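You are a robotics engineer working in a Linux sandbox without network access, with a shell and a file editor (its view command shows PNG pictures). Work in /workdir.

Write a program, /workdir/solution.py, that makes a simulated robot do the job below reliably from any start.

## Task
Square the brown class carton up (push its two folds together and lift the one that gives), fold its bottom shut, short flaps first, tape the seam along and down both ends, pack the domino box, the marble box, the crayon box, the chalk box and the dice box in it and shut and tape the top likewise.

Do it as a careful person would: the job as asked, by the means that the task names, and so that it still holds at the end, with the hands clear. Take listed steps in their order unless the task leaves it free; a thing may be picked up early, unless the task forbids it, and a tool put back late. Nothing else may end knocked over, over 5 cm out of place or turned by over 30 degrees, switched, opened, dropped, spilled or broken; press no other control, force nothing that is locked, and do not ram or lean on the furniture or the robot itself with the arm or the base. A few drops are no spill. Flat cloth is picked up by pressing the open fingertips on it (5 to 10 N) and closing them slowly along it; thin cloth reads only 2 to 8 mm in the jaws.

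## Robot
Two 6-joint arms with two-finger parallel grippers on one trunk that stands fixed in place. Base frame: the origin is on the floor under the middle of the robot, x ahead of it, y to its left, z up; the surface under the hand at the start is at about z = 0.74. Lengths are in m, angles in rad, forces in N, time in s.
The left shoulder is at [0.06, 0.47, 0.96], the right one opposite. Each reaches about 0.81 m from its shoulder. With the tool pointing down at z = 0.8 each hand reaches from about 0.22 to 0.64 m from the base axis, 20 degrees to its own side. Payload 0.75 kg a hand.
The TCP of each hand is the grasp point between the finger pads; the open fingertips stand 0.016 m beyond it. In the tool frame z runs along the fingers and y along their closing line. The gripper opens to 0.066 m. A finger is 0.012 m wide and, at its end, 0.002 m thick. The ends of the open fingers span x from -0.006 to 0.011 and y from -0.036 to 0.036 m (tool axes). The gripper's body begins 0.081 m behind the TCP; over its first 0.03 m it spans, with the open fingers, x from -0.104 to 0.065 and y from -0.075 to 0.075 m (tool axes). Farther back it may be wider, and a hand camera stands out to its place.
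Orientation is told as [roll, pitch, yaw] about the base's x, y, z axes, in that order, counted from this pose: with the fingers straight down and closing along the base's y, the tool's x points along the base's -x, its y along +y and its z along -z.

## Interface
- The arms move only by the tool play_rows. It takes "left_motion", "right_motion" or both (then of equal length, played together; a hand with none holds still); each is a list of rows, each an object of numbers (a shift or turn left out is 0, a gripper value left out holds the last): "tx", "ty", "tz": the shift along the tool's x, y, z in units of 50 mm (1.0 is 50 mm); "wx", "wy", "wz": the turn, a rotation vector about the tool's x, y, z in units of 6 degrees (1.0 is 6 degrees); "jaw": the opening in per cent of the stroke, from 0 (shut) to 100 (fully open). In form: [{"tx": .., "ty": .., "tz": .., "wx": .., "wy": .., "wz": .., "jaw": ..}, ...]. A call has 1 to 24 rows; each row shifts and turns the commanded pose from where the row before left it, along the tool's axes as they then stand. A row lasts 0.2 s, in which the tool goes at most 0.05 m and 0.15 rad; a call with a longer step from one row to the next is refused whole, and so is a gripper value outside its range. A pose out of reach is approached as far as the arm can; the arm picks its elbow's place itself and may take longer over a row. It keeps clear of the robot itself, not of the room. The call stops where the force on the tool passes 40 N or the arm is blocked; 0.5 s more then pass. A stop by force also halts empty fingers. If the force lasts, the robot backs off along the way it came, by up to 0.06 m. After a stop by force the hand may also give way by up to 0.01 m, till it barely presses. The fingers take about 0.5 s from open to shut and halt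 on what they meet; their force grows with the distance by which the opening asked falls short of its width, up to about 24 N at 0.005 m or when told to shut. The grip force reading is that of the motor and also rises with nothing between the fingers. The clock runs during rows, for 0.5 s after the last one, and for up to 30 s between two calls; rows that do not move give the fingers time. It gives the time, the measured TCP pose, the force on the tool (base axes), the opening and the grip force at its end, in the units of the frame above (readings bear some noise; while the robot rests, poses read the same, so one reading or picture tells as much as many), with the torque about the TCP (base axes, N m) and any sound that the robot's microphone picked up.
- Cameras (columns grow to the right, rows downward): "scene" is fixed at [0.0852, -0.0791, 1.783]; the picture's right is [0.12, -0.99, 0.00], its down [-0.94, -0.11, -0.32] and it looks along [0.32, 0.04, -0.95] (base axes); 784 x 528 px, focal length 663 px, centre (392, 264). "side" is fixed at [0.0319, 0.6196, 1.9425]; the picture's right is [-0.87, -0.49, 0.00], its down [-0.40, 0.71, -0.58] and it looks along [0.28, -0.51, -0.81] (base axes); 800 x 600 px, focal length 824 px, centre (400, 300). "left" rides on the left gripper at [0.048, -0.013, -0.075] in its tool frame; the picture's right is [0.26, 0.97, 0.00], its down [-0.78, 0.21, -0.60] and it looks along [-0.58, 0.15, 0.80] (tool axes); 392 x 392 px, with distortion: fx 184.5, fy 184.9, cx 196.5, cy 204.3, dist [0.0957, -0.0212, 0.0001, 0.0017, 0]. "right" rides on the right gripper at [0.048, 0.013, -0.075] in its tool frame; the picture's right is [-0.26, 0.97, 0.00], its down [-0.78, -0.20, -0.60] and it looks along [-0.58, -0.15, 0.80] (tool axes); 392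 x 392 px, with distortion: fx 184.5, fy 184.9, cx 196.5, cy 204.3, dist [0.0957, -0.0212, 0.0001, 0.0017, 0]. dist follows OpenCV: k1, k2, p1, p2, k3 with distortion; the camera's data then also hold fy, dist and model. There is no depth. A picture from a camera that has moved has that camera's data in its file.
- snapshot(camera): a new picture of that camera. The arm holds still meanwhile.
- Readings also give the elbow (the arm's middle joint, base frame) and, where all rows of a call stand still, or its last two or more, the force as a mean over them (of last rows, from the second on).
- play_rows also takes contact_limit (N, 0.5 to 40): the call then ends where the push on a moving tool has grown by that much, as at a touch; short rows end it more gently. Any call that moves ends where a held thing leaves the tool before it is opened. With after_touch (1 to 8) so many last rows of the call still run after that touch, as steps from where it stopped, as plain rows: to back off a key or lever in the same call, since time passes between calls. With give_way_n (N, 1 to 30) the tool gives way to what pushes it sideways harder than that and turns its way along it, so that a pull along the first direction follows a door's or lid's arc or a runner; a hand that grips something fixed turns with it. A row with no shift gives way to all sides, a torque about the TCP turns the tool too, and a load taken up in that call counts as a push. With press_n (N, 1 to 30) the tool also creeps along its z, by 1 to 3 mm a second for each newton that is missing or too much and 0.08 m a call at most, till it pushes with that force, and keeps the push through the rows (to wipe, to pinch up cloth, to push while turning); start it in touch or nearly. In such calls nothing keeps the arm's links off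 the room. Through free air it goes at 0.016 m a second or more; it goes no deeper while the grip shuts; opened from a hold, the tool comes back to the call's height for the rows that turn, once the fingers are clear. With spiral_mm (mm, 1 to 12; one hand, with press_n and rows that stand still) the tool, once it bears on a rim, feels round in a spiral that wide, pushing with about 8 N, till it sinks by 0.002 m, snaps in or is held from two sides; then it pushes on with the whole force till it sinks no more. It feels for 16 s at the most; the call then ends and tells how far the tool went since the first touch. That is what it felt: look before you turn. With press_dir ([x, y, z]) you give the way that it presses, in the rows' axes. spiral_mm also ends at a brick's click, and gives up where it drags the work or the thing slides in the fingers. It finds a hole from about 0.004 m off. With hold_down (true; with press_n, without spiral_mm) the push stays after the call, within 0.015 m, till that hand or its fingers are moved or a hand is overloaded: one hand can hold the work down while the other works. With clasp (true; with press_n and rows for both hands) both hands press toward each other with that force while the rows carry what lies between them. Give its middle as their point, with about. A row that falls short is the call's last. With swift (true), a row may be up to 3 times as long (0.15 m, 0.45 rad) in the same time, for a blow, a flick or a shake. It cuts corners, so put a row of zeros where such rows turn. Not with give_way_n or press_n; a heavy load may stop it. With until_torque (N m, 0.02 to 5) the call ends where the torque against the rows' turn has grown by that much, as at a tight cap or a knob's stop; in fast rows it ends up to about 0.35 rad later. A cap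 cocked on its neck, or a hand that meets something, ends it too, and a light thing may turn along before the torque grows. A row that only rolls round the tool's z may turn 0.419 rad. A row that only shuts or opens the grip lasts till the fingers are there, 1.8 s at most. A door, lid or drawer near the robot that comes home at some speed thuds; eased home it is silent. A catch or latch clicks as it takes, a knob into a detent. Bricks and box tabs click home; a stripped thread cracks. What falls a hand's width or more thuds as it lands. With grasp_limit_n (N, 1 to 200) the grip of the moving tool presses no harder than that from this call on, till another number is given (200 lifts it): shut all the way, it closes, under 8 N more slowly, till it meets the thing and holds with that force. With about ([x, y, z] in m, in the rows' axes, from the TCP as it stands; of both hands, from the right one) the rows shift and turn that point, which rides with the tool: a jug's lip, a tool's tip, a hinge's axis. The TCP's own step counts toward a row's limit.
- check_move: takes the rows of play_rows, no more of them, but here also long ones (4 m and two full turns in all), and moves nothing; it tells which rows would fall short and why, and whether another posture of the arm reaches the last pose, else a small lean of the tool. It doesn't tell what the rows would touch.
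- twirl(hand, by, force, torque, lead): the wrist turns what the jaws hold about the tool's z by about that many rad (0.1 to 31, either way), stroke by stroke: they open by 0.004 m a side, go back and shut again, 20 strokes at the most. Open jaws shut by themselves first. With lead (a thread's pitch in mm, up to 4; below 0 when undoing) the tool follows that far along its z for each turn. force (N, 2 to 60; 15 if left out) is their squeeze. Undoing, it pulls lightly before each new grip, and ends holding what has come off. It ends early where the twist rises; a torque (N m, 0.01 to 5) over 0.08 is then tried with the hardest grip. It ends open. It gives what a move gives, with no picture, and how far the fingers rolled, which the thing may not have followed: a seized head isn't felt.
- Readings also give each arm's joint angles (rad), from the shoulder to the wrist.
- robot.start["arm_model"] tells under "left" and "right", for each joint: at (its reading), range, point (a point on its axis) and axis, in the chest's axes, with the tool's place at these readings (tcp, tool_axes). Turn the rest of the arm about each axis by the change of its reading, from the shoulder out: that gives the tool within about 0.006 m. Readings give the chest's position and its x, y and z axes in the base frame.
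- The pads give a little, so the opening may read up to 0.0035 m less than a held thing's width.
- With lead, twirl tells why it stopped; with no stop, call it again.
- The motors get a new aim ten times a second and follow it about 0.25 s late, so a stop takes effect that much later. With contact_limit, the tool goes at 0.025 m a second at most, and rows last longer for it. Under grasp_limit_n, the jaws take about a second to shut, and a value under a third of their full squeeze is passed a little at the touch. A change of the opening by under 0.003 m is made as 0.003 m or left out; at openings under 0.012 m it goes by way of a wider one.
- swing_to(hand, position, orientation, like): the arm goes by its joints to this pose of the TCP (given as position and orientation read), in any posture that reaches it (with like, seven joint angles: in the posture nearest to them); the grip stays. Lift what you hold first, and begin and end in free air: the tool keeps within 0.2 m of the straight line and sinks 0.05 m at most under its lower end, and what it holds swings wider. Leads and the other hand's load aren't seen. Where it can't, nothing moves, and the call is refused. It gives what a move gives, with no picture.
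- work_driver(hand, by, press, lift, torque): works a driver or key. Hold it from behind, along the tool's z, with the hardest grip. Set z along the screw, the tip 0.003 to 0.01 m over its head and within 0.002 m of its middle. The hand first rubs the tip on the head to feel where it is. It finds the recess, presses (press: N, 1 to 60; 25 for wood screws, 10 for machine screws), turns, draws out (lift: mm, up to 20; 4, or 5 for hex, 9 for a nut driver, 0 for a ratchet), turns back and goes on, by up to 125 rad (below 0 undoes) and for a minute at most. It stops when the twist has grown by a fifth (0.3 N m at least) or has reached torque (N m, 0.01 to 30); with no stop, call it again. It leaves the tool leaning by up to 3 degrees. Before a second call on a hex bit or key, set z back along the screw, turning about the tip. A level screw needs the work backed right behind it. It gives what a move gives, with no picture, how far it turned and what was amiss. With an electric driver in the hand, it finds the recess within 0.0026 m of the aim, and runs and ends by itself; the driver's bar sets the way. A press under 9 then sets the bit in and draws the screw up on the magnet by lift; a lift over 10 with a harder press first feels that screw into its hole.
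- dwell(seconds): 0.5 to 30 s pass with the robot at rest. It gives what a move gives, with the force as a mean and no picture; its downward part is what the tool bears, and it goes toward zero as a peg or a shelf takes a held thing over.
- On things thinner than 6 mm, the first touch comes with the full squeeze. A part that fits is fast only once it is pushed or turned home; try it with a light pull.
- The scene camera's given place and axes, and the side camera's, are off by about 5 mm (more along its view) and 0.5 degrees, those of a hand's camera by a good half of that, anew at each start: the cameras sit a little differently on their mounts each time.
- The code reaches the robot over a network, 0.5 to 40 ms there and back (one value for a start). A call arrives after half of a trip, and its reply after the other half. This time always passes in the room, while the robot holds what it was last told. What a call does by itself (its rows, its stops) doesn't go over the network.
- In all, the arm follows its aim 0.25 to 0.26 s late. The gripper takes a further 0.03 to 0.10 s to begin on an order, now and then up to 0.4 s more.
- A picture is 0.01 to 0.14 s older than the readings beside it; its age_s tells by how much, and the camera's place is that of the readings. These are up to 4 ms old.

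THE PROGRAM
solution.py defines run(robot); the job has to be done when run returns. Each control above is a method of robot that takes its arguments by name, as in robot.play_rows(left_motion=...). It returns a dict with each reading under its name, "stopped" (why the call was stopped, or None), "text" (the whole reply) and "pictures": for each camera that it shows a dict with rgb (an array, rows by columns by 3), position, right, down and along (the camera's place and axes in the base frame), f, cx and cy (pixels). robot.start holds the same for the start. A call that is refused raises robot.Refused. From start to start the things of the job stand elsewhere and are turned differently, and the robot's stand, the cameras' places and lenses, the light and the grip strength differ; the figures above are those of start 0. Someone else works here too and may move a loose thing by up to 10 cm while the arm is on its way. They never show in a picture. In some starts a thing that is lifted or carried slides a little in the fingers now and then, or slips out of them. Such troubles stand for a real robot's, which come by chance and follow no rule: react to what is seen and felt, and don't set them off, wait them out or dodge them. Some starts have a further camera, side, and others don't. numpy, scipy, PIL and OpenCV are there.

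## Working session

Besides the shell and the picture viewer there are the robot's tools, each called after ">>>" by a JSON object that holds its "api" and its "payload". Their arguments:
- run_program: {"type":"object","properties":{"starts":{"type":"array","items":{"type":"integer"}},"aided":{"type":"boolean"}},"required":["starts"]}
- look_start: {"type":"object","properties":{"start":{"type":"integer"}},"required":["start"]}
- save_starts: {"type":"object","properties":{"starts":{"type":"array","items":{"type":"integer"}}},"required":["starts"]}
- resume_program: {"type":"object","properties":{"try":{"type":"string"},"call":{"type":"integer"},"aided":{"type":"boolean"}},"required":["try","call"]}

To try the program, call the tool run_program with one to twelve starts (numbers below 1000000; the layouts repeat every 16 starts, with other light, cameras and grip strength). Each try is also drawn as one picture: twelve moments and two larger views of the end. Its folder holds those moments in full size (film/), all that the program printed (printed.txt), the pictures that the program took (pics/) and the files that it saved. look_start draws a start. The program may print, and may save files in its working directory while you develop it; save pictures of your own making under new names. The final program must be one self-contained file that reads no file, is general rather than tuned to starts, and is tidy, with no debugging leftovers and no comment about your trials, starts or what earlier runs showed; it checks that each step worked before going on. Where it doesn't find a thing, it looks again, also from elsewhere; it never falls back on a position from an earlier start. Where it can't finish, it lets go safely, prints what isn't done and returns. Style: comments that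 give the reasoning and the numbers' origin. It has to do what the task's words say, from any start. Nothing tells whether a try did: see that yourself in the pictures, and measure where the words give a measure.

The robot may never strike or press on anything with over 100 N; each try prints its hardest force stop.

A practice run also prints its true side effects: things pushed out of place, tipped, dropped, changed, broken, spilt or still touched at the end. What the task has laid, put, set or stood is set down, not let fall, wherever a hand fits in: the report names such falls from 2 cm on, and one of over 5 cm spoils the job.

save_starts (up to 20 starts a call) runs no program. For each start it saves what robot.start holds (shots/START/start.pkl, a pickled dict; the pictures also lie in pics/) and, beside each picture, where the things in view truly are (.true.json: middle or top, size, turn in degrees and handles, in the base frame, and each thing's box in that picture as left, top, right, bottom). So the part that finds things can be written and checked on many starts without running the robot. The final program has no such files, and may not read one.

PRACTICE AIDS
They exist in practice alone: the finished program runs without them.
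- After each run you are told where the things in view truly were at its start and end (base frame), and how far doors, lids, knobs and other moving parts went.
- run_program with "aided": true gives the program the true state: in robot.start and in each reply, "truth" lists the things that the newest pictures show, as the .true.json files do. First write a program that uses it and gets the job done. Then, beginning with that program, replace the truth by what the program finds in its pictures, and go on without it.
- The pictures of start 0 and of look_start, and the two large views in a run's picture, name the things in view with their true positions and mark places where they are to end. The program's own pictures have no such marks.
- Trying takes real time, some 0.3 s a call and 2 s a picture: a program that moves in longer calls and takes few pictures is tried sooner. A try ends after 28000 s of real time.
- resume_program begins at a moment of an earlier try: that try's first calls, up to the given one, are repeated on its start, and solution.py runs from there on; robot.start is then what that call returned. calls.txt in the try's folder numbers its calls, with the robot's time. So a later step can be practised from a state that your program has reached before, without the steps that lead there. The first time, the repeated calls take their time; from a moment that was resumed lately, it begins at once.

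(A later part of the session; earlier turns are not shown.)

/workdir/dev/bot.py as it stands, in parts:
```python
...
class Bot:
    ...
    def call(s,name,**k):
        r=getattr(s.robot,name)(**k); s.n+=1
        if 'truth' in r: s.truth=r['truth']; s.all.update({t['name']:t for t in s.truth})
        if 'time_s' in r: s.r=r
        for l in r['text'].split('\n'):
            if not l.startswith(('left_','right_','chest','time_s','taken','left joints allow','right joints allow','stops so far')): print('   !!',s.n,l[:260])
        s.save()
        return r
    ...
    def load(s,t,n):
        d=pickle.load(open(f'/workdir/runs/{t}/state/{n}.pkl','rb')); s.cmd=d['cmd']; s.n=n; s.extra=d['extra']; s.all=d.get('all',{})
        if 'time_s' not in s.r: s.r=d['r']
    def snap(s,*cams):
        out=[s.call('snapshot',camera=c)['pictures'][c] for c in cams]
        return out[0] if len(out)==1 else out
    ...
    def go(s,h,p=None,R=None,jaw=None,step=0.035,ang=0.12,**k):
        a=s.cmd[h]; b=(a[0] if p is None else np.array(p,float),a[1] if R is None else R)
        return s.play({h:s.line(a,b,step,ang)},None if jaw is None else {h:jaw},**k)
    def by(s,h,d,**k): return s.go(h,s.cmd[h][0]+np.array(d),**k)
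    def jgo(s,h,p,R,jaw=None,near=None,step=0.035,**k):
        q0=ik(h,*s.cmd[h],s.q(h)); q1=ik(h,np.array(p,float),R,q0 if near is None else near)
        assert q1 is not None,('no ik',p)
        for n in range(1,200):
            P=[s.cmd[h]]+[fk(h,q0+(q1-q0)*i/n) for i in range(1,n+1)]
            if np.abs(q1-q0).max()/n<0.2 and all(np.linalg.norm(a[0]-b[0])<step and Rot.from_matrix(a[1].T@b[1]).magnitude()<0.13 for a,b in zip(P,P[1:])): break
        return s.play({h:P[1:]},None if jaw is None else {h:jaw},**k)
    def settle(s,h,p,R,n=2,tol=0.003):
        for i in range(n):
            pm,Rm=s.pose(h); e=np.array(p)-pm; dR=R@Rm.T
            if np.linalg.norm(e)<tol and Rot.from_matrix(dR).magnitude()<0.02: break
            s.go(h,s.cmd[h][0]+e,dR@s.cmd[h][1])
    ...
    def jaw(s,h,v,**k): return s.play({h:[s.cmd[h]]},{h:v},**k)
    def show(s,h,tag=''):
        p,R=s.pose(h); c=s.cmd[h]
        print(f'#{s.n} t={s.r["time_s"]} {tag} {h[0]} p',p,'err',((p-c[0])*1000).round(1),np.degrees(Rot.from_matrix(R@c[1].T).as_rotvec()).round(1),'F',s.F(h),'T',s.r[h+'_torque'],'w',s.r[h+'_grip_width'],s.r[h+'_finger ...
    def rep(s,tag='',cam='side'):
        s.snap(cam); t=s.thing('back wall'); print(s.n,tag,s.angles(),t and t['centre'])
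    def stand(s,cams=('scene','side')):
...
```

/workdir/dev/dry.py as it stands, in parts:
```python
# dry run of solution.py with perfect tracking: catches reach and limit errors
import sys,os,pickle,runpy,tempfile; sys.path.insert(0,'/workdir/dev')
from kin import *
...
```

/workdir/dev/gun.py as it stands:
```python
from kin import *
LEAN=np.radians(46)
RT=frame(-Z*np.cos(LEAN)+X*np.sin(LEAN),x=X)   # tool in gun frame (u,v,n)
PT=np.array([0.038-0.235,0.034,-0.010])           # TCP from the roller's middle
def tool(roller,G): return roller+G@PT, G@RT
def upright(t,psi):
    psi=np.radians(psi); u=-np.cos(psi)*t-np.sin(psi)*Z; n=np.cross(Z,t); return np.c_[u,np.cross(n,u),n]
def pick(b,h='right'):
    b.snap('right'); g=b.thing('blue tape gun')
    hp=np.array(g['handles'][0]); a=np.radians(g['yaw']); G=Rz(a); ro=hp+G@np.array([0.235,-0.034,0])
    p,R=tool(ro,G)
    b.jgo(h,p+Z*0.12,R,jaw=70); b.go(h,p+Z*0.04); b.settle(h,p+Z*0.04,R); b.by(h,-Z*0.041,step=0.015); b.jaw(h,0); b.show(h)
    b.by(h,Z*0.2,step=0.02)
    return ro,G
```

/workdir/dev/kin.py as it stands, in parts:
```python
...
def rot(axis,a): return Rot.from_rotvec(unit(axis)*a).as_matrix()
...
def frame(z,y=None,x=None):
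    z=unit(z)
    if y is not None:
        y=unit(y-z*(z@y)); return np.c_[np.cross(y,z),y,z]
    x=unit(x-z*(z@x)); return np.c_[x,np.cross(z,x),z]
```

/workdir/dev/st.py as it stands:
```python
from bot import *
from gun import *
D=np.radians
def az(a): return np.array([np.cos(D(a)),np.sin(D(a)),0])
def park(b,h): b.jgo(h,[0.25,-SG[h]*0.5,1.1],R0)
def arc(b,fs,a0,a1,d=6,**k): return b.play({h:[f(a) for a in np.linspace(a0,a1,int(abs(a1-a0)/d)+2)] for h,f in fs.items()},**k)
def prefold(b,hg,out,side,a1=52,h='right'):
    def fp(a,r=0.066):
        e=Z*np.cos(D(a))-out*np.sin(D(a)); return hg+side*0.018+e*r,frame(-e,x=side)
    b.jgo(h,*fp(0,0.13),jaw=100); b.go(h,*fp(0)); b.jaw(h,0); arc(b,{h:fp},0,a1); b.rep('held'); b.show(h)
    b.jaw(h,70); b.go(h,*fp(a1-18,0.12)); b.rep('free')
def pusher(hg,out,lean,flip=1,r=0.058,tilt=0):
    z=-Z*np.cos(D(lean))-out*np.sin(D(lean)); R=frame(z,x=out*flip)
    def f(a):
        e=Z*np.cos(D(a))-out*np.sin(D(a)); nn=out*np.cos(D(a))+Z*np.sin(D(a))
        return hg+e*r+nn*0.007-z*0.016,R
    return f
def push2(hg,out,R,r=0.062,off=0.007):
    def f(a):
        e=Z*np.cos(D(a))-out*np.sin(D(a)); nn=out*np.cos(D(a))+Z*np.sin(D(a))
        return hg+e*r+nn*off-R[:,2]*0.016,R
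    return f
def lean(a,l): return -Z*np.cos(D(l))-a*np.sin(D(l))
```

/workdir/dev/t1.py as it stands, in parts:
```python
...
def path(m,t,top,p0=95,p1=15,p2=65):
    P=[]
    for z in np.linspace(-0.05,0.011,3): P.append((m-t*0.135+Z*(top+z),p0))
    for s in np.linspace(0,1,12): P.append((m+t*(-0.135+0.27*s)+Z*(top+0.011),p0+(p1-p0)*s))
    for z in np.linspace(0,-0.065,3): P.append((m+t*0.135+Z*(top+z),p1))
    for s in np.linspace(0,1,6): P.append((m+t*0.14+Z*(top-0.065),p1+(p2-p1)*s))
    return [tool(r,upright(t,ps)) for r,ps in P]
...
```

>>> {"api": "resume_program", "payload": {"try": "032_start0", "call": 223, "aided": true}}

```text
start 0: the program ran to its end; ended at 540 s after 27 calls; force stops 0; side effects: class carton left bottom is still touched; class carton back bottom is still touched; class carton right bottom is still touched; picture: runs/033_start0/film.png
truly, at the start (base frame, m): brown class carton middle [0.387, -0.092, 0.742], turned -76.0 degrees; domino box middle [0.543, 0.148, 0.767], turned 0.0 degrees; brown class carton inside top [0.344, -0.103, 0.828], turned -76.0 degrees; marble box middle [0.41, 0.13, 0.768], turned -7.0 degrees; crayon box middle [0.422, 0.299, 0.763], turned -5.0 degrees; chalk box middle [0.549, 0.248, 0.762], turned 2.0 degrees; dice box middle [0.419, 0.213, 0.765], turned -1.0 degrees; brown class carton left bottom flap middle [0.292, -0.079, 0.749], turned to 0.0 degrees (shut 90.0, open 0.0); brown class carton front bottom flap middle [0.296, -0.114, 0.742], turned to 0.0 degrees (shut 90.0, open 0.0); brown class carton left wall middle [0.379, -0.058, 0.749], turned to 2.0 degrees (shut 90.0, open 0.0); goods board middle [0.485, 0.211, 0.744], turned -93.0 degrees; brown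 class carton back bottom flap middle [0.337, -0.279, 0.752], turned to 0.0 degrees (shut 90.0, open 0.0); brown class carton back wall middle [0.428, -0.257, 0.752], turned to 178.0 degrees (shut 90.0, open 0.0); brown class carton left top flap middle [0.466, -0.036, 0.749], turned to 0.0 degrees (shut 90.0, open 0.0); brown class carton front top flap middle [0.479, -0.07, 0.742], turned to 0.0 degrees (shut 90.0, open 0.0); brown class carton back top flap middle [0.519, -0.234, 0.752], turned to 0.0 degrees (shut 90.0, open 0.0)
truly, at the end (base frame, m): brown class carton middle [0.334, -0.251, 0.876], turned -24.0 degrees; domino box middle [0.543, 0.148, 0.767], turned 0.0 degrees; brown class carton inside top [0.369, -0.172, 0.921], turned -24.0 degrees; marble box middle [0.4, 0.163, 0.768], turned -19.0 degrees; crayon box middle [0.422, 0.299, 0.763], turned -5.0 degrees; chalk box middle [0.549, 0.248, 0.762], turned 2.0 degrees; dice box middle [0.42, 0.216, 0.765], turned -5.0 degrees; brown class carton back bottom flap middle [0.408, -0.099, 0.97], turned to 6.1 degrees (shut 90.0, open 0.0); brown class carton back wall middle [0.41, -0.095, 0.876], turned to 92.3 degrees (shut 90.0, open 0.0); brown class carton left bottom flap middle [0.299, -0.142, 0.917], turned to 98.9 degrees (shut 90.0, open 0.0); brown class carton right bottom flap middle [0.445, -0.203, 0.923], turned to 90.7 degrees (shut 90.0, open 0.0); brown class carton left wall middle [0.26, -0.124, 0.876], turned to 87.7 degrees (shut 90.0, open 0.0); brown class carton front bottom flap middle [0.334, -0.252, 0.97], turned to -1.3 degrees (shut 90.0, open 0.0); brown class carton back top flap middle [0.41, -0.094, 0.783], turned to -0.6 degrees (shut 90.0, open 0.0); brown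 class carton right wall middle [0.484, -0.221, 0.876], turned to 87.7 degrees (shut 90.0, open 0.0); brown class carton left top flap middle [0.26, -0.124, 0.787], turned to 0.0 degrees (shut 90.0, open 0.0)
truly, parts that move: brown class carton left bottom flap turns from 90 (shut) to 0 (open) degrees: 0 at the start, 0 to 98.9 on the way, 98.9 at the end; brown class carton front bottom flap turns from 90 (shut) to 0 (open) degrees: 0 at the start, -1.8 to 0 on the way, -1.3 at the end; brown class carton left wall turns from 90 (shut) to 0 (open) degrees: 2 at the start, 2 to 87.8 on the way, 87.7 at the end; brown class carton back bottom flap turns from 90 (shut) to 0 (open) degrees: 0 at the start, -1 to 7.3 on the way, 6.1 at the end; brown class carton back wall turns from 90 (shut) to 0 (open) degrees: 178 at the start, 92.2 to 178 on the way, 92.3 at the end; brown class carton left top flap turns from 90 (shut) to 0 (open) degrees: 0 at the start, 0 to 0 on the way, 0 at the end; brown class carton front top flap turns from 90 (shut) to 0 (open) degrees: 0 at the start, 0 to 1.5 on the way, 1.1 at the end; brown class carton back top flap turns from 90 (shut) to 0 (open) degrees: 0 at the start, -0.6 to 1 on the way, -0.6 at the end
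 rbf=79.8 rw=87.8 [0.435, -0.062, 0.876]
#227 t=524.3  l p [0.248 0.503 1.098] err [-1.8  2.6 -2.3] [-1.4 -0.6  0.1] F [1.  0.1 0.2] T [0.0, -0.07, 0.04] w 0.0325 0.1
#227 t=524.3  r p [ 0.366 -0.127  0.964] err [1.8 3.8 1.3] [-0.   0.  -0.6] F [1.6 0.1 0.9] T [-0.04, 0.03, -0.01] w 0.0657 0.1
229 0 bbf=-1 btf=1 bw=92.2 fbf=-0.9 ftf=0.7 lbf=76.2 lw=87.8 rbf=79.8 rw=87.8 [0.435, -0.062, 0.876]
231 1 bbf=-1 btf=1 bw=92.3 fbf=-1.2 ftf=0.9 lbf=77.3 lw=87.7 rbf=81.4 rw=87.7 [0.434, -0.064, 0.877]
233 2 bbf=-1 btf=1 bw=92.3 fbf=-1.5 ftf=1.3 lbf=86.4 lw=87.7 rbf=89 rw=87.7 [0.435, -0.064, 0.876]
235 3 bbf=-1 btf=1 bw=92.3 fbf=-1.8 ftf=1.3 lbf=95.4 lw=87.7 rbf=96.3 rw=87.7 [0.435, -0.064, 0.876]
236 span bbf=-1 btf=1 bw=92.3 fbf=-1.8 ftf=1.3 lbf=95.5 lw=87.7 rbf=96.3 rw=87.7 [0.435, -0.064, 0.876]
#236 t=527.4  l p [0.248 0.503 1.098] err [-1.8  2.8 -2.3] [-1.5 -0.6  0.1] F [ 0.5 -0.5  0.5] T [0.04, -0.05, 0.04] w 0.0325 0.0
#236 t=527.4  r p [ 0.366 -0.127  0.919] err [1.8 4.1 3.5] [ 0.3 -0.1 -0.6] F [0.9 1.3 4.1] T [-0.16, 0.1, 0.01] w 0.0657 0.0
243 15 bbf=7.2 btf=0.9 bw=92.3 fbf=-1.5 ftf=1.1 lbf=97.4 lw=87.7 rbf=97.5 rw=87.7 [0.436, -0.066, 0.878]
#243 t=535.8  l p [ 0.384 -0.018  1.009] err [6.9 9.4 6.6] [-0.2 -0.9  0.7] F [-0.9  6.1 -0.9] T [-0.08, 0.0, -0.04] w 0.0 18.3
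#243 t=535.8  r p [ 0.367 -0.128  0.917] err [1.9 3.  1.7] [ 0.2  0.1 -0.7] F [-1.5 -0.5  3.3] T [-0.06, -0.03, 0.02] w 0.0655 0.1
245 30 bbf=6.9 btf=0.5 bw=92.3 fbf=-1.4 lbf=97.8 ltf=0 lw=87.7 rbf=94.8 rw=87.7 [0.427, -0.077, 0.876]
#245 t=537.2  l p [ 0.374 -0.033  1.007] err [6.2 7.7 9.4] [-0.6 -0.9  0.8] F [-1.4  5.   1.5] T [-0.08, 0.01, -0.04] w 0.0 18.8
#245 t=537.2  r p [ 0.367 -0.129  0.916] err [2.3 2.3 1.3] [ 0.2 -0.1 -0.6] F [ 0.1 -1.2  1.9] T [0.0, 0.01, -0.01] w 0.0657 0.1
247 50 bbf=7.3 btf=-0.4 bw=92.3 fbf=-1.3 lbf=98.5 ltf=0 lw=87.7 rbf=92.5 rw=87.7 [0.417, -0.087, 0.876]
#247 t=538.8  l p [ 0.364 -0.046  0.995] err [6.7 8.7 8.7] [-0.2 -0.9  0.8] F [-0.8  4.   1.1] T [0.05, 0.09, -0.03] w 0.0 19.1
#247 t=538.8  r p [ 0.367 -0.129  0.916] err [2.2 2.  0.9] [ 0.2 -0.1 -0.6] F [-0.2 -1.4  2.5] T [0.0, 0.01, 0.0] w 0.0657 0.0
249 70 bbf=6.1 btf=-0.6 bw=92.3 fbf=-1.3 lbf=98.9 ltf=0 lw=87.7 rbf=90.7 rw=87.7 [0.41, -0.095, 0.876]
#249 t=540.3  l p [ 0.357 -0.058  0.98 ] err [ 7.4  7.3 11.8] [-0.4 -1.   0.9] F [0.2 3.6 2.6] T [0.01, 0.1, -0.02] w 0.0 18.8
#249 t=540.3  r p [ 0.367 -0.129  0.916] err [2.4 1.9 0.6] [ 0.2 -0.1 -0.5] F [-0.4 -0.8  3.2] T [0.0, -0.06, 0.01] w 0.0657 0.1
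```

```bash
cd /workdir; cat > solution.py <<'E'
import sys; sys.path.insert(0,'/workdir/dev')
from st import *
def run(robot):
    b=Bot(robot); b.load('033_start0',237)
    m=np.array([0.382,-0.133,0]); u=az(-35.6); d=az(-35.6+87.8); n=np.cross(Z,u); top=0.927
    def sh(t): b.rep(t); b.show('left'); b.show('right')
    RS=b.cmd['right'][1]
    def fp(a,back=0,g=D(45)):
        e=Z*np.cos(D(a))-n*np.sin(D(a)); z=-e*np.cos(g)+u*np.sin(g)
        return m+0.087*d-0.095*u+Z*top+e*0.066-z*back,frame(z,x=-u)
    h='left'; b.jgo(h,*fp(0,0.07),jaw=100); b.go(h,*fp(0)); b.settle(h,*fp(0)); off=b.cmd[h][0]-fp(0)[0]; b.jaw(h,0); sh('pinch')
    arc(b,{h:lambda a:(fp(a)[0]+off,fp(a)[1])},0,55); sh('55')
    h='right'; b.by(h,-RS[:,2]*0.12); sh('out')
    tip=m+0.02*u+0.036*n
    b.go(h,tip+Z*1.02-RS[:,2]*0.016,jaw=0); b.go(h,tip+Z*0.965-RS[:,2]*0.016); sh('on M')
    b.jaw('left',60); b.go('left',*fp(50,0.07)); sh('left off')
    b.go(h,tip+Z*0.92-RS[:,2]*0.016,step=0.01); sh('flat')
    b.snap('scene')
    RL=frame(lean(-u,35),x=-u)
    f={'left':push2(m-0.087*d-0.06*u+Z*top-n*0+0.035*n,-n,RL,0.06,0.004)}
    h='left'; p,Rl=f[h](-15); b.by(h,Z*0.06); b.jgo(h,p+Z*0.07,Rl,jaw=100); b.go(h,p); b.settle(h,p,Rl)
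    a0=-15
    for a in (20,50,75,97):
        arc(b,f,a0,a); sh(a); a0=a
    b.snap('scene')
E
python dev/dry.py
```

```text
Traceback (most recent call last):
  File "/workdir/dev/dry.py", line 30, in <module>
    with contextlib.redirect_stdout(buf): runpy.run_path('/workdir/solution.py')['run'](Fake(*(m.groups() if m else ())))
                                          ~~~~~~~~~~~~~~~~~~~~~~~~~~~~~~~~~~~~~~~~~~~~~^^^^^^^^^^^^^^^^^^^^^^^^^^^^^^^^^^
  File "/workdir/solution.py", line 21, in run
    h='left'; p,Rl=f[h](-15); b.by(h,Z*0.06); b.jgo(h,p+Z*0.07,Rl,jaw=100); b.go(h,p); b.settle(h,p,Rl)
                                              ~~~~~^^^^^^^^^^^^^^^^^^^^^^^
  File "/workdir/dev/bot.py", line 78, in jgo
    assert q1 is not None,('no ik',p)
           ^^^^^^^^^^^^^^
AssertionError: ('no ik', array([ 0.282, -0.149,  1.067]))
```

```bash
cd /workdir; python - <<'E'
s=open('solution.py').read()
s=s[:s.index("    RL=frame")]+'''    def fn(a):
        k=np.clip(1-a/85,0,1); R=rot(u,-D(25)*k)@frame(lean(-u,38),x=-u)
        yN=R[:,1]*np.sign(R[:,1]@-n); e=Z*np.cos(D(a))+n*np.sin(D(a)); nn=-n*np.cos(D(a))+Z*np.sin(D(a))
        return m-0.087*d-0.06*u+Z*top+e*0.058+nn*0.004-yN*0.033-R[:,2]*0.016,R
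    f={'left':fn}; print(fn(0)[1][:,2],n)
    h='left'; p,Rl=f[h](-15); b.by(h,Z*0.05); b.jgo(h,p+Z*0.05,Rl,jaw=100); b.go(h,p); b.settle(h,p,Rl)
    a0=-15
    for a in (20,50,75,97):
        arc(b,f,a0,a); sh(a); a0=a
    b.snap('scene')
'''
open('solution.py','w').write(s)
E
python - <<'E'
import sys; sys.path.insert(0,'/workdir/dev')
from st import *
u=az(-35.6); n=np.cross(Z,u); print((rot(u,-D(25))@frame(lean(-u,38),x=-u))[:,2]@n)
E
python dev/dry.py
```

```text
-0.33302773492225146
[] dry ok
```

>>> {"api": "resume_program", "payload": {"try": "033_start0", "call": 237, "aided": true}}

```text
start 0: the program ran to its end; ended at 560 s after 32 calls; force stops 0; side effects: class carton back bottom is still touched; picture: runs/034_start0/film.png
truly, at the start (base frame, m): brown class carton middle [0.387, -0.092, 0.742], turned -76.0 degrees; domino box middle [0.543, 0.148, 0.767], turned 0.0 degrees; brown class carton inside top [0.344, -0.103, 0.828], turned -76.0 degrees; marble box middle [0.41, 0.13, 0.768], turned -7.0 degrees; crayon box middle [0.422, 0.299, 0.763], turned -5.0 degrees; chalk box middle [0.549, 0.248, 0.762], turned 2.0 degrees; dice box middle [0.419, 0.213, 0.765], turned -1.0 degrees; brown class carton left bottom flap middle [0.292, -0.079, 0.749], turned to 0.0 degrees (shut 90.0, open 0.0); brown class carton front bottom flap middle [0.296, -0.114, 0.742], turned to 0.0 degrees (shut 90.0, open 0.0); brown class carton left wall middle [0.379, -0.058, 0.749], turned to 2.0 degrees (shut 90.0, open 0.0); goods board middle [0.485, 0.211, 0.744], turned -93.0 degrees; brown class carton back bottom flap middle [0.337, -0.279, 0.752], turned to 0.0 degrees (shut 90.0, open 0.0); brown class carton back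 wall middle [0.428, -0.257, 0.752], turned to 178.0 degrees (shut 90.0, open 0.0); brown class carton left top flap middle [0.466, -0.036, 0.749], turned to 0.0 degrees (shut 90.0, open 0.0); brown class carton front top flap middle [0.479, -0.07, 0.742], turned to 0.0 degrees (shut 90.0, open 0.0); brown class carton back top flap middle [0.519, -0.234, 0.752], turned to 0.0 degrees (shut 90.0, open 0.0)
truly, at the end (base frame, m): brown class carton middle [0.286, -0.262, 0.876], turned -36.0 degrees; domino box middle [0.543, 0.148, 0.767], turned 0.0 degrees; brown class carton inside top [0.337, -0.192, 0.921], turned -36.0 degrees; marble box middle [0.4, 0.163, 0.768], turned -19.0 degrees; crayon box middle [0.422, 0.299, 0.763], turned -5.0 degrees; chalk box middle [0.549, 0.248, 0.762], turned 2.0 degrees; dice box middle [0.42, 0.216, 0.765], turned -5.0 degrees; brown class carton back bottom flap middle [0.376, -0.148, 0.96], turned to 41.3 degrees (shut 90.0, open 0.0); brown class carton back wall middle [0.393, -0.125, 0.876], turned to 92.3 degrees (shut 90.0, open 0.0); brown class carton left bottom flap middle [0.275, -0.149, 0.928], turned to 84.1 degrees (shut 90.0, open 0.0); brown class carton left wall middle [0.241, -0.122, 0.876], turned to 87.7 degrees (shut 90.0, open 0.0); brown class carton right bottom flap middle [0.404, -0.239, 0.924], turned to 88.7 degrees (shut 90.0, open 0.0); brown class carton back top flap middle [0.392, -0.126, 0.783], turned to 1.1 degrees (shut 90.0, open 0.0); brown class carton right wall middle [0.438, -0.265, 0.876], turned to 87.7 degrees (shut 90.0, open 0.0); brown class carton front bottom flap middle [0.285, -0.263, 0.97], turned to -1.2 degrees (shut 90.0, open 0.0); brown class carton left top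 flap middle [0.241, -0.122, 0.787], turned to 0.0 degrees (shut 90.0, open 0.0)
truly, parts that move: brown class carton left bottom flap turns from 90 (shut) to 0 (open) degrees: 0 at the start, 0 to 97.8 on the way, 84.1 at the end; brown class carton front bottom flap turns from 90 (shut) to 0 (open) degrees: 0 at the start, -1.8 to 0 on the way, -1.2 at the end; brown class carton left wall turns from 90 (shut) to 0 (open) degrees: 2 at the start, 2 to 88.3 on the way, 87.7 at the end; brown class carton back bottom flap turns from 90 (shut) to 0 (open) degrees: 0 at the start, -1 to 51 on the way, 41.3 at the end; brown class carton back wall turns from 90 (shut) to 0 (open) degrees: 178 at the start, 91.7 to 178 on the way, 92.3 at the end; brown class carton left top flap turns from 90 (shut) to 0 (open) degrees: 0 at the start, 0 to 0 on the way, 0 at the end; brown class carton front top flap turns from 90 (shut) to 0 (open) degrees: 0 at the start, 0 to 3.3 on the way, 3.2 at the end; brown class carton back top flap turns from 90 (shut) to 0 (open) degrees: 0 at the start, -1.2 to 4 on the way, 1.1 at the end
9 t=541.7  l p [ 0.331 -0.056  0.971] err [ 2.6  2.4 14.8] [-1.4 -1.2  0.4] F [0.2 0.6 3.8] T [-0.01, 0.19, 0.04] w 0.0027 23.6
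#249 t=541.7  r p [ 0.424 -0.121  0.979] err [ 2.5  0.8 -0.3] [-0.1 -0.  -0.4] F [ 0.4 -0.8  1.2] T [-0.04, 0.04, 0.01] w 0.0 18.5
252 left off bbf=32.6 btf=-0.1 bw=92.3 fbf=-1.3 lbf=82.1 ltf=0 lw=87.7 rbf=88.5 rtf=-0 [0.415, -0.094, 0.876]
#252 t=544.2  l p [ 0.265 -0.054  0.996] err [-1.8 -2.3 -5.5] [ 1.  -0.9 -0.4] F [ 0.6 -4.5 -0.1] T [-0.02, -0.02, -0.08] w 0.0397 0.1
#252 t=544.2  r p [ 0.424 -0.12   0.979] err [ 2.3  1.5 -0.8] [ 0.  -0.1 -0.4] F [ 0.2 -0.2  3.2] T [-0.13, -0.01, 0.0] w 0.0 19.2
254 flat bbf=28.2 btf=-1.2 bw=92.2 fbf=-1.3 lbf=81 ltf=0 lw=87.8 rbf=88.3 rtf=-0 [0.403, -0.123, 0.876]
#254 t=545.8  l p [ 0.264 -0.054  0.996] err [-1.9 -1.9 -5.4] [ 1.  -0.9 -0.4] F [-0.6 -4.9 -1.5] T [0.0, 0.0, -0.08] w 0.0397 0.1
#254 t=545.8  r p [ 0.425 -0.12   0.935] err [3.6 2.1 1.1] [ 0.1 -0.4 -0.4] F [1.3 0.9 2.3] T [-0.21, 0.06, 0.04] w 0.0 18.9
[ 0.307 -0.629 -0.714] [ 0.582  0.813 -0.   ]
262 20 bbf=38.8 btf=0.1 bw=92 fbf=-1.2 lbf=83.9 lw=88 rbf=88.5 rtf=-0 rw=88 [0.368, -0.131, 0.876]
#262 t=554.6  l p [ 0.296 -0.123  0.98 ] err [-5.9 -3.5 -3.9] [-0.   0.1 -0.2] F [ 1.2 -5.2 -0.2] T [-0.06, 0.04, 0.01] w 0.0659 0.2
#262 t=554.6  r p [ 0.423 -0.12   0.932] err [ 1.   2.3 -2.3] [-0.1  0.2 -0.5] F [1.4 0.2 2.1] T [-0.17, 0.1, 0.06] w 0.0 19.3
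264 50 bbf=42.3 btf=1.6 bw=92.3 fbf=-1.2 lbf=84.3 lw=87.7 rbf=88.7 rtf=-0 rw=87.7 [0.384, -0.123, 0.876]
#264 t=556.7  l p [ 0.309 -0.102  0.977] err [-7.1 -3.5  3.3] [-0.7 -0.2 -0.3] F [-0.9 -3.8  0.3] T [-0.06, 0.08, 0.04] w 0.0659 0.9
#264 t=556.7  r p [ 0.423 -0.119  0.932] err [ 1.   2.4 -2.6] [-0.1  0.2 -0.5] F [-0.5 -0.1  1.4] T [-0.13, 0.11, 0.08] w 0.0 19.0
266 75 bbf=41.7 btf=1.3 bw=92.3 fbf=-1.2 lbf=84.2 ltf=0 lw=87.7 rbf=88.7 rw=87.7 [0.392, -0.124, 0.876]
#266 t=558.5  l p [ 0.319 -0.091  0.971] err [-4.8 -1.8 14. ] [-1.5 -0.7 -0.2] F [-1.3  0.   2.1] T [-0.07, 0.02, -0.05] w 0.0659 0.9
#266 t=558.5  r p [ 0.423 -0.119  0.932] err [ 1.   2.4 -2.8] [-0.1  0.3 -0.4] F [1.1 1.5 1.2] T [-0.19, 0.09, 0.02] w 0.0 18.7
268 97 bbf=41.3 btf=1.1 bw=92.3 fbf=-1.2 lbf=84.1 ltf=0 lw=87.7 rbf=88.7 rw=87.7 [0.393, -0.125, 0.876]
#268 t=560.1  l p [ 0.323 -0.086  0.951] err [-1.9  0.5 14.1] [-0.7 -0.7 -0.2] F [-0.2  0.6  0.9] T [0.09, 0.01, 0.04] w 0.0657 0.2
#268 t=560.1  r p [ 0.423 -0.119  0.931] err [ 0.9  2.7 -3. ] [-0.1  0.3 -0.4] F [-0.1  0.1  2.1] T [-0.21, 0.1, 0.0] w 0.0 18.6
```

```bash
cd /workdir; head -9 runs/034_start0/printed.txt | cut -c1-200; CROP=330,150,680,480 python dev/mont.py 034 3 1.2 side
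```

```text
242 pinch bbf=-0.3 btf=0.8 bw=91.7 fbf=-1.4 ftf=1.7 lbf=97.2 ltf=0 lw=88.3 rbf=96.1 rtf=-0 [0.432, -0.071, 0.876]
#242 t=535.4  l p [ 0.363 -0.007  0.993] err [3.  7.3 8. ] [-0.  -0.6  0.7] F [-0.82  2.98  0.24] T [0.23, 0.05, 0.05] w 0.0027 24.0
#242 t=535.4  r p [ 0.367 -0.128  0.917] err [2.  2.9 1.5] [ 0.2 -0.1 -0.6] F [0.24 0.09 2.76] T [-0.05, 0.09, 0.02] w 0.0655 0.0
244 55 bbf=50.8 btf=0.2 bw=92.3 fbf=-1.4 ftf=2.9 lbf=97.8 ltf=0 lw=87.7 rbf=96 rtf=-0 [0.433, -0.076, 0.876]
#244 t=538.3  l p [ 0.332 -0.056  0.972] err [ 3.3  2.9 15.1] [-1.5 -0.9  0.6] F [-0.1  0.1  4.1] T [-0.01, 0.29, 0.13] w 0.0027 23.9
#244 t=538.3  r p [ 0.368 -0.129  0.916] err [2.9 2.  1. ] [ 0.1 -0.  -0.6] F [-0.5 -0.2  4.4] T [-0.04, -0.01, 0.0] w 0.0657 0.1
246 out bbf=50.8 btf=0.1 bw=92.1 fbf=-1.4 ftf=3.3 lbf=85.7 ltf=0 lw=87.9 rbf=88.8 rtf=-0 [0.432, -0.077, 0.876]
#246 t=539.6  l p [ 0.331 -0.056  0.971] err [ 2.7  2.5 14.9] [-1.4 -1.1  0.4] F [-0.5  1.2  4.9] T [0.0, 0.27, 0.1] w 0.0029 23.9
#246 t=539.6  r p [ 0.385 -0.178  1.009] err [  0.6   2.  -14.2] [-0.7  1.5 -0.4] F [ 0.5  0.5 -1.9] T [0.04, -0.06, -0.03] w 0.0657 0.0
/workdir/runs/034_start0 10 (1584, 1260, 3)
```

View /workdir/v/m.png

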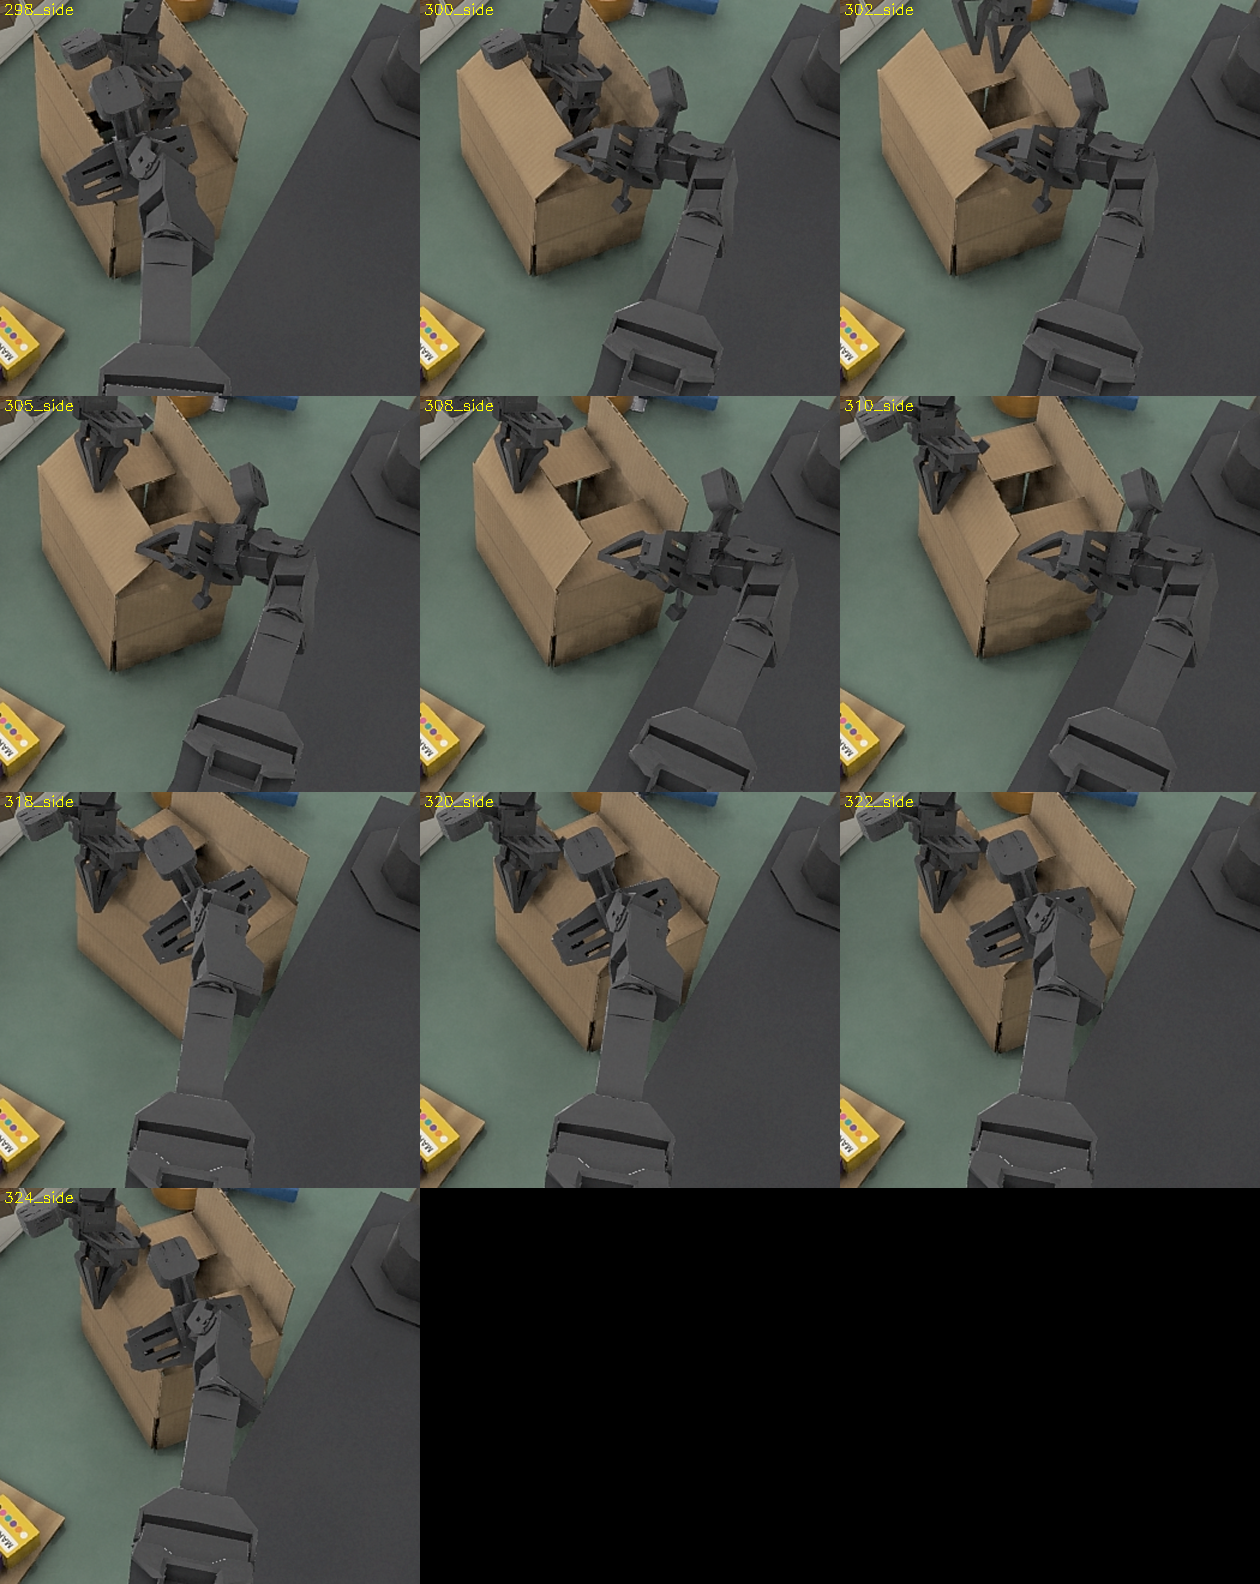

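```bash
cd /workdir; cat > solution.py <<'E'
import sys; sys.path.insert(0,'/workdir/dev')
from st import *
def run(robot):
    b=Bot(robot); b.load('034_start0',246); top=0.927
    def sh(t): b.rep(t); b.show('left'); b.show('right')
    h='left'; b.jaw(h,70); b.by(h,-b.cmd[h][1][:,2]*0.07+Z*0.03); b.by(h,Z*0.06); park(b,'left'); park(b,'right')
    m,u,d,th=b.stand(); n=np.cross(Z,u)
    RL=frame(-Z-n*np.tan(D(30))+u*np.tan(D(18)),x=-u); RR=frame(-Z+n*np.tan(D(25)),x=-u)
    fl=push2(m+0.087*d-0.02*u+Z*top,n,RL,0.062,0.004); fr=push2(m-0.087*d-0.02*u+Z*top,-n,RR,0.062,0.004)
    f={'left':lambda a:fl(max(a,10+(a+15)*0.8)),'right':fr}
    for h in H:
        p,R=f[h](-15); b.jgo(h,p+Z*0.06,R,jaw=0); b.go(h,p); b.settle(h,p,R)
    a0=-15
    for a in (10,30,50,70,100):
        arc(b,f,a0,a); sh(a); a0=a
    b.call('dwell',seconds=30); sh('held')
    b.by('left',Z*0.08); b.rep('left up')
    b.extra=(m,u,d); b.snap('scene')
E
python dev/dry.py
```

```text
Traceback (most recent call last):
  File "/workdir/dev/dry.py", line 30, in <module>
    with contextlib.redirect_stdout(buf): runpy.run_path('/workdir/solution.py')['run'](Fake(*(m.groups() if m else ())))
                                          ~~~~~~~~~~~~~~~~~~~~~~~~~~~~~~~~~~~~~~~~~~~~~^^^^^^^^^^^^^^^^^^^^^^^^^^^^^^^^^^
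  File "/workdir/solution.py", line 12, in run
    p,R=f[h](-15); b.jgo(h,p+Z*0.06,R,jaw=0); b.go(h,p); b.settle(h,p,R)
                   ~~~~~^^^^^^^^^^^^^^^^^^^^
  File "/workdir/dev/bot.py", line 78, in jgo
    assert q1 is not None,('no ik',p)
           ^^^^^^^^^^^^^^
AssertionError: ('no ik', array([ 0.42 , -0.064,  1.062]))
```

```bash
cd /workdir; sed -i 's/u\*np.tan(D(18))/u*np.tan(D(32))/; s/-0.02\*u+Z\*top/-0.03*u+Z*top/g' solution.py; python dev/dry.py
```

```text
[] dry ok
```

>>> {"api": "resume_program", "payload": {"try": "034_start0", "call": 246, "aided": true}}

```text
start 0: the program ran to its end; ended at 605 s after 30 calls; force stops 0; side effects: class carton front bottom is still touched; picture: runs/035_start0/film.png
truly, at the start (base frame, m): brown class carton middle [0.387, -0.092, 0.742], turned -76.0 degrees; domino box middle [0.543, 0.148, 0.767], turned 0.0 degrees; brown class carton inside top [0.344, -0.103, 0.828], turned -76.0 degrees; marble box middle [0.41, 0.13, 0.768], turned -7.0 degrees; crayon box middle [0.422, 0.299, 0.763], turned -5.0 degrees; chalk box middle [0.549, 0.248, 0.762], turned 2.0 degrees; dice box middle [0.419, 0.213, 0.765], turned -1.0 degrees; brown class carton left bottom flap middle [0.292, -0.079, 0.749], turned to 0.0 degrees (shut 90.0, open 0.0); brown class carton front bottom flap middle [0.296, -0.114, 0.742], turned to 0.0 degrees (shut 90.0, open 0.0); brown class carton left wall middle [0.379, -0.058, 0.749], turned to 2.0 degrees (shut 90.0, open 0.0); goods board middle [0.485, 0.211, 0.744], turned -93.0 degrees; brown class carton back bottom flap middle [0.337, -0.279, 0.752], turned to 0.0 degrees (shut 90.0, open 0.0); brown class carton back wall middle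 [0.428, -0.257, 0.752], turned to 178.0 degrees (shut 90.0, open 0.0); brown class carton left top flap middle [0.466, -0.036, 0.749], turned to 0.0 degrees (shut 90.0, open 0.0); brown class carton front top flap middle [0.479, -0.07, 0.742], turned to 0.0 degrees (shut 90.0, open 0.0); brown class carton back top flap middle [0.519, -0.234, 0.752], turned to 0.0 degrees (shut 90.0, open 0.0)
truly, at the end (base frame, m): brown class carton middle [0.339, -0.193, 0.876], turned -36.0 degrees; domino box middle [0.543, 0.148, 0.767], turned 0.0 degrees; brown class carton inside top [0.39, -0.122, 0.921], turned -36.0 degrees; marble box middle [0.4, 0.163, 0.768], turned -19.0 degrees; crayon box middle [0.422, 0.299, 0.763], turned -5.0 degrees; chalk box middle [0.549, 0.248, 0.762], turned 2.0 degrees; dice box middle [0.42, 0.216, 0.765], turned -5.0 degrees; brown class carton front bottom flap middle [0.341, -0.191, 0.97], turned to 2.6 degrees (shut 90.0, open 0.0); brown class carton back bottom flap middle [0.434, -0.069, 0.966], turned to 25.3 degrees (shut 90.0, open 0.0); brown class carton left bottom flap middle [0.327, -0.078, 0.93], turned to 80.4 degrees (shut 90.0, open 0.0); brown class carton right bottom flap middle [0.457, -0.168, 0.924], turned to 88.0 degrees (shut 90.0, open 0.0); brown class carton left wall middle [0.293, -0.053, 0.876], turned to 88.1 degrees (shut 90.0, open 0.0); brown class carton back wall middle [0.445, -0.055, 0.876], turned to 91.9 degrees (shut 90.0, open 0.0); brown class carton front top flap middle [0.338, -0.195, 0.783], turned to -3.8 degrees (shut 90.0, open 0.0); brown class carton left top flap middle [0.293, -0.053, 0.786], turned to -0.4 degrees (shut 90.0, open 0.0); brown class carton right top flap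 middle [0.49, -0.194, 0.786], turned to 1.4 degrees (shut 90.0, open 0.0)
truly, parts that move: brown class carton left bottom flap turns from 90 (shut) to 0 (open) degrees: 0 at the start, 0 to 97.8 on the way, 80.4 at the end; brown class carton front bottom flap turns from 90 (shut) to 0 (open) degrees: 0 at the start, -1.8 to 2.6 on the way, 2.6 at the end; brown class carton left wall turns from 90 (shut) to 0 (open) degrees: 2 at the start, 2 to 88.3 on the way, 88.1 at the end; brown class carton back bottom flap turns from 90 (shut) to 0 (open) degrees: 0 at the start, -1 to 50.8 on the way, 25.3 at the end; brown class carton back wall turns from 90 (shut) to 0 (open) degrees: 178 at the start, 91.7 to 178 on the way, 91.9 at the end; brown class carton left top flap turns from 90 (shut) to 0 (open) degrees: 0 at the start, -0.4 to 0 on the way, -0.4 at the end; brown class carton front top flap turns from 90 (shut) to 0 (open) degrees: 0 at the start, -8.9 to 3.3 on the way, -3.8 at the end; brown class carton back top flap turns from 90 (shut) to 0 (open) degrees: 0 at the start, 0 to 10.8 on the way, 8.1 at the end
bf=79.8 rbf=88.3 rw=87.8
263 10 bbf=26 btf=0.2 bw=92.3 fbf=0.8 ftf=1.1 lbf=79.8 lw=87.7 rbf=88.4 rw=87.7 [0.405, -0.076, 0.876]
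#263 t=566.8  l p [ 0.361 -0.068  1.005] err [ 9.  10.1 10.3] [-0.3 -0.9  0.9] F [-0.9  6.8  1.2] T [-0.02, 0.0, -0.02] w 0.0 18.7
#263 t=566.8  r p [ 0.287 -0.221  0.998] err [-0.4 -4.  -5.8] [-0.5  0.7 -1. ] F [-3.2 -5.4  1.3] T [-0.04, 0.07, 0.05] w 0.0 18.9
265 30 bbf=26.5 btf=8.5 bw=92.1 fbf=2.5 ftf=-6 lbf=80.2 lw=87.9 rbf=88.2 rw=87.9 [0.414, -0.064, 0.876]
#265 t=568.4  l p [ 0.385 -0.063  1.002] err [39.1 27.3 16.6] [-0.3 -1.8  3.6] F [ 1.8 13.8  6.7] T [0.11, 0.05, 0.02] w 0.0 19.0
#265 t=568.4  r p [ 0.296 -0.207  0.991] err [-0.5 -8.7 -6.4] [-1.1  1.  -1.1] F [ -8.7 -14.9   6.9] T [-0.12, 0.16, 0.02] w 0.0 18.7
267 50 bbf=29.5 btf=10.8 bw=92.3 fbf=1.2 ftf=-8.9 lbf=80.8 lw=87.7 rbf=88.5 rw=87.7 [0.433, -0.061, 0.875]
#267 t=570.0  l p [ 0.404 -0.06   0.998] err [62.9 40.  26.4] [-0.8 -2.8  5.7] F [ 4.5 19.5 11. ] T [0.18, 0.05, -0.01] w 0.0 18.9
#267 t=570.0  r p [ 0.304 -0.194  0.978] err [ -0.3 -11.6  -6.6] [-1.4  1.3 -1.6] F [-12.1 -18.9   9.4] T [-0.17, 0.2, 0.04] w 0.0 19.1
   !! 268 stopped in row 5 (left hand): the arm was blocked; the commanded pose is now the measured one
269 70 bbf=28.9 btf=7.4 bw=92.1 fbf=2.1 ftf=-7.5 lbf=81.4 lw=87.9 rbf=88.3 rw=87.9 [0.443, -0.056, 0.876]
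#269 t=571.5  l p [ 0.422 -0.056  0.992] err [0. 0. 0.] [0. 0. 0.] F [ 2.4 -0.9  0. ] T [-0.02, -0.06, 0.0] w 0.0 18.4
#269 t=571.5  r p [ 0.31  -0.185  0.978] err [0. 0. 0.] [0. 0. 0.] F [-0.1 -2.4  6.2] T [0.05, -0.08, 0.03] w 0.0 19.9
   !! 270 stopped in row 5 (left hand): the arm was blocked; the commanded pose is now the measured one
271 100 bbf=30.4 btf=8.9 bw=92 fbf=2.4 ftf=-8.9 lbf=81.9 lw=88 rbf=88.3 rw=88 [0.445, -0.054, 0.876]
#271 t=573.1  l p [ 0.429 -0.053  0.983] err [0. 0. 0.] [0. 0. 0.] F [ 1.5 -2.8  0.3] T [0.05, 0.08, 0.03] w 0.0 19.0
#271 t=573.1  r p [ 0.312 -0.182  0.978] err [0. 0. 0.] [0. 0. 0.] F [-1.7 -2.4  6.4] T [-0.03, -0.12, 0.01] w 0.0 19.2
273 held bbf=29.4 btf=8.1 bw=92 fbf=2.6 ftf=-3.9 lbf=81.7 lw=88 rbf=88.2 rw=88 [0.445, -0.055, 0.876]
#273 t=603.6  l p [ 0.427 -0.053  0.985] err [-1.5  0.7  2. ] [-0.1 -0.2 -0.1] F [ 1.5  -0.73  0.4 ] T [0.0, 0.03, 0.03] w 0.0 18.9
#273 t=603.6  r p [ 0.311 -0.182  0.978] err [-0.1  0.1  0.9] [-0.   0.2 -0. ] F [-1.31 -1.36  1.64] T [-0.01, 0.01, 0.0] w 0.0 19.4
275 left up bbf=25.3 bw=91.9 fbf=2.6 ftf=-3.8 lbf=80.4 ltf=-0.4 lw=88.1 rbf=88 rw=88.1 [0.445, -0.055, 0.876]
```

```bash
cd /workdir; cat > solution.py <<'E'
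import sys; sys.path.insert(0,'/workdir/dev')
from st import *
def run(robot):
    b=Bot(robot); b.load('034_start0',246); top=0.927
    m=np.array([0.382,-0.133,0]); u=az(-35.6); d=az(-35.6+87.8); n=np.cross(Z,u)
    def sh(t): b.rep(t); b.show('left'); b.show('right')
    def fp(a,back=0,g=D(45)):
        e=Z*np.cos(D(a))-n*np.sin(D(a)); z=-e*np.cos(g)+u*np.sin(g)
        return m+0.087*d-0.095*u+Z*top+e*0.066-z*back,frame(z,x=-u)
    off=b.cmd['left'][0]-fp(55)[0]
    arc(b,{'left':lambda a:(fp(a)[0]+off,fp(a)[1])},55,62); sh('62')
    m2=m+n*((b.p('left')-fp(58)[0])@n); print(m2)
    h='right'; R=frame(-Z-u*np.tan(D(20)),x=-n); tip=m2+0.015*u+(0.087-0.054)*n-R[:,2]*0.016
    b.go(h,tip+Z*1.01,R,jaw=0); b.go(h,tip+Z*0.98); b.settle(h,tip+Z*0.98,R); b.by(h,-Z*0.035,step=0.01); sh('on M')
    b.jaw('left',60); sh('open'); b.by('left',-b.cmd['left'][1][:,2]*0.07+Z*0.01); sh('left off')
    b.by(h,-Z*0.026,step=0.01); sh('flat')
    m,u,d,th=b.stand(); n=np.cross(Z,u)
    def fn(a):
        k=np.clip(1-a/85,0,1); R=rot(u,-D(25)*k)@frame(lean(-u,38),x=-u)
        yN=R[:,1]*np.sign(R[:,1]@-n); e=Z*np.cos(D(a))+n*np.sin(D(a)); nn=-n*np.cos(D(a))+Z*np.sin(D(a))
        return m-0.087*d-0.065*u+Z*top+e*0.056+nn*0.004-yN*0.033-R[:,2]*0.016,R
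    f={'left':fn}
    h='left'; p,Rl=f[h](-15); b.by(h,Z*0.06); b.jgo(h,p+Z*0.05,Rl,jaw=100); b.go(h,p); b.settle(h,p,Rl)
    a0=-15
    for a in (20,50,75,100):
        arc(b,f,a0,a); sh(a); a0=a
    b.snap('scene')
E
python dev/dry.py
```

```text
[] dry ok
```

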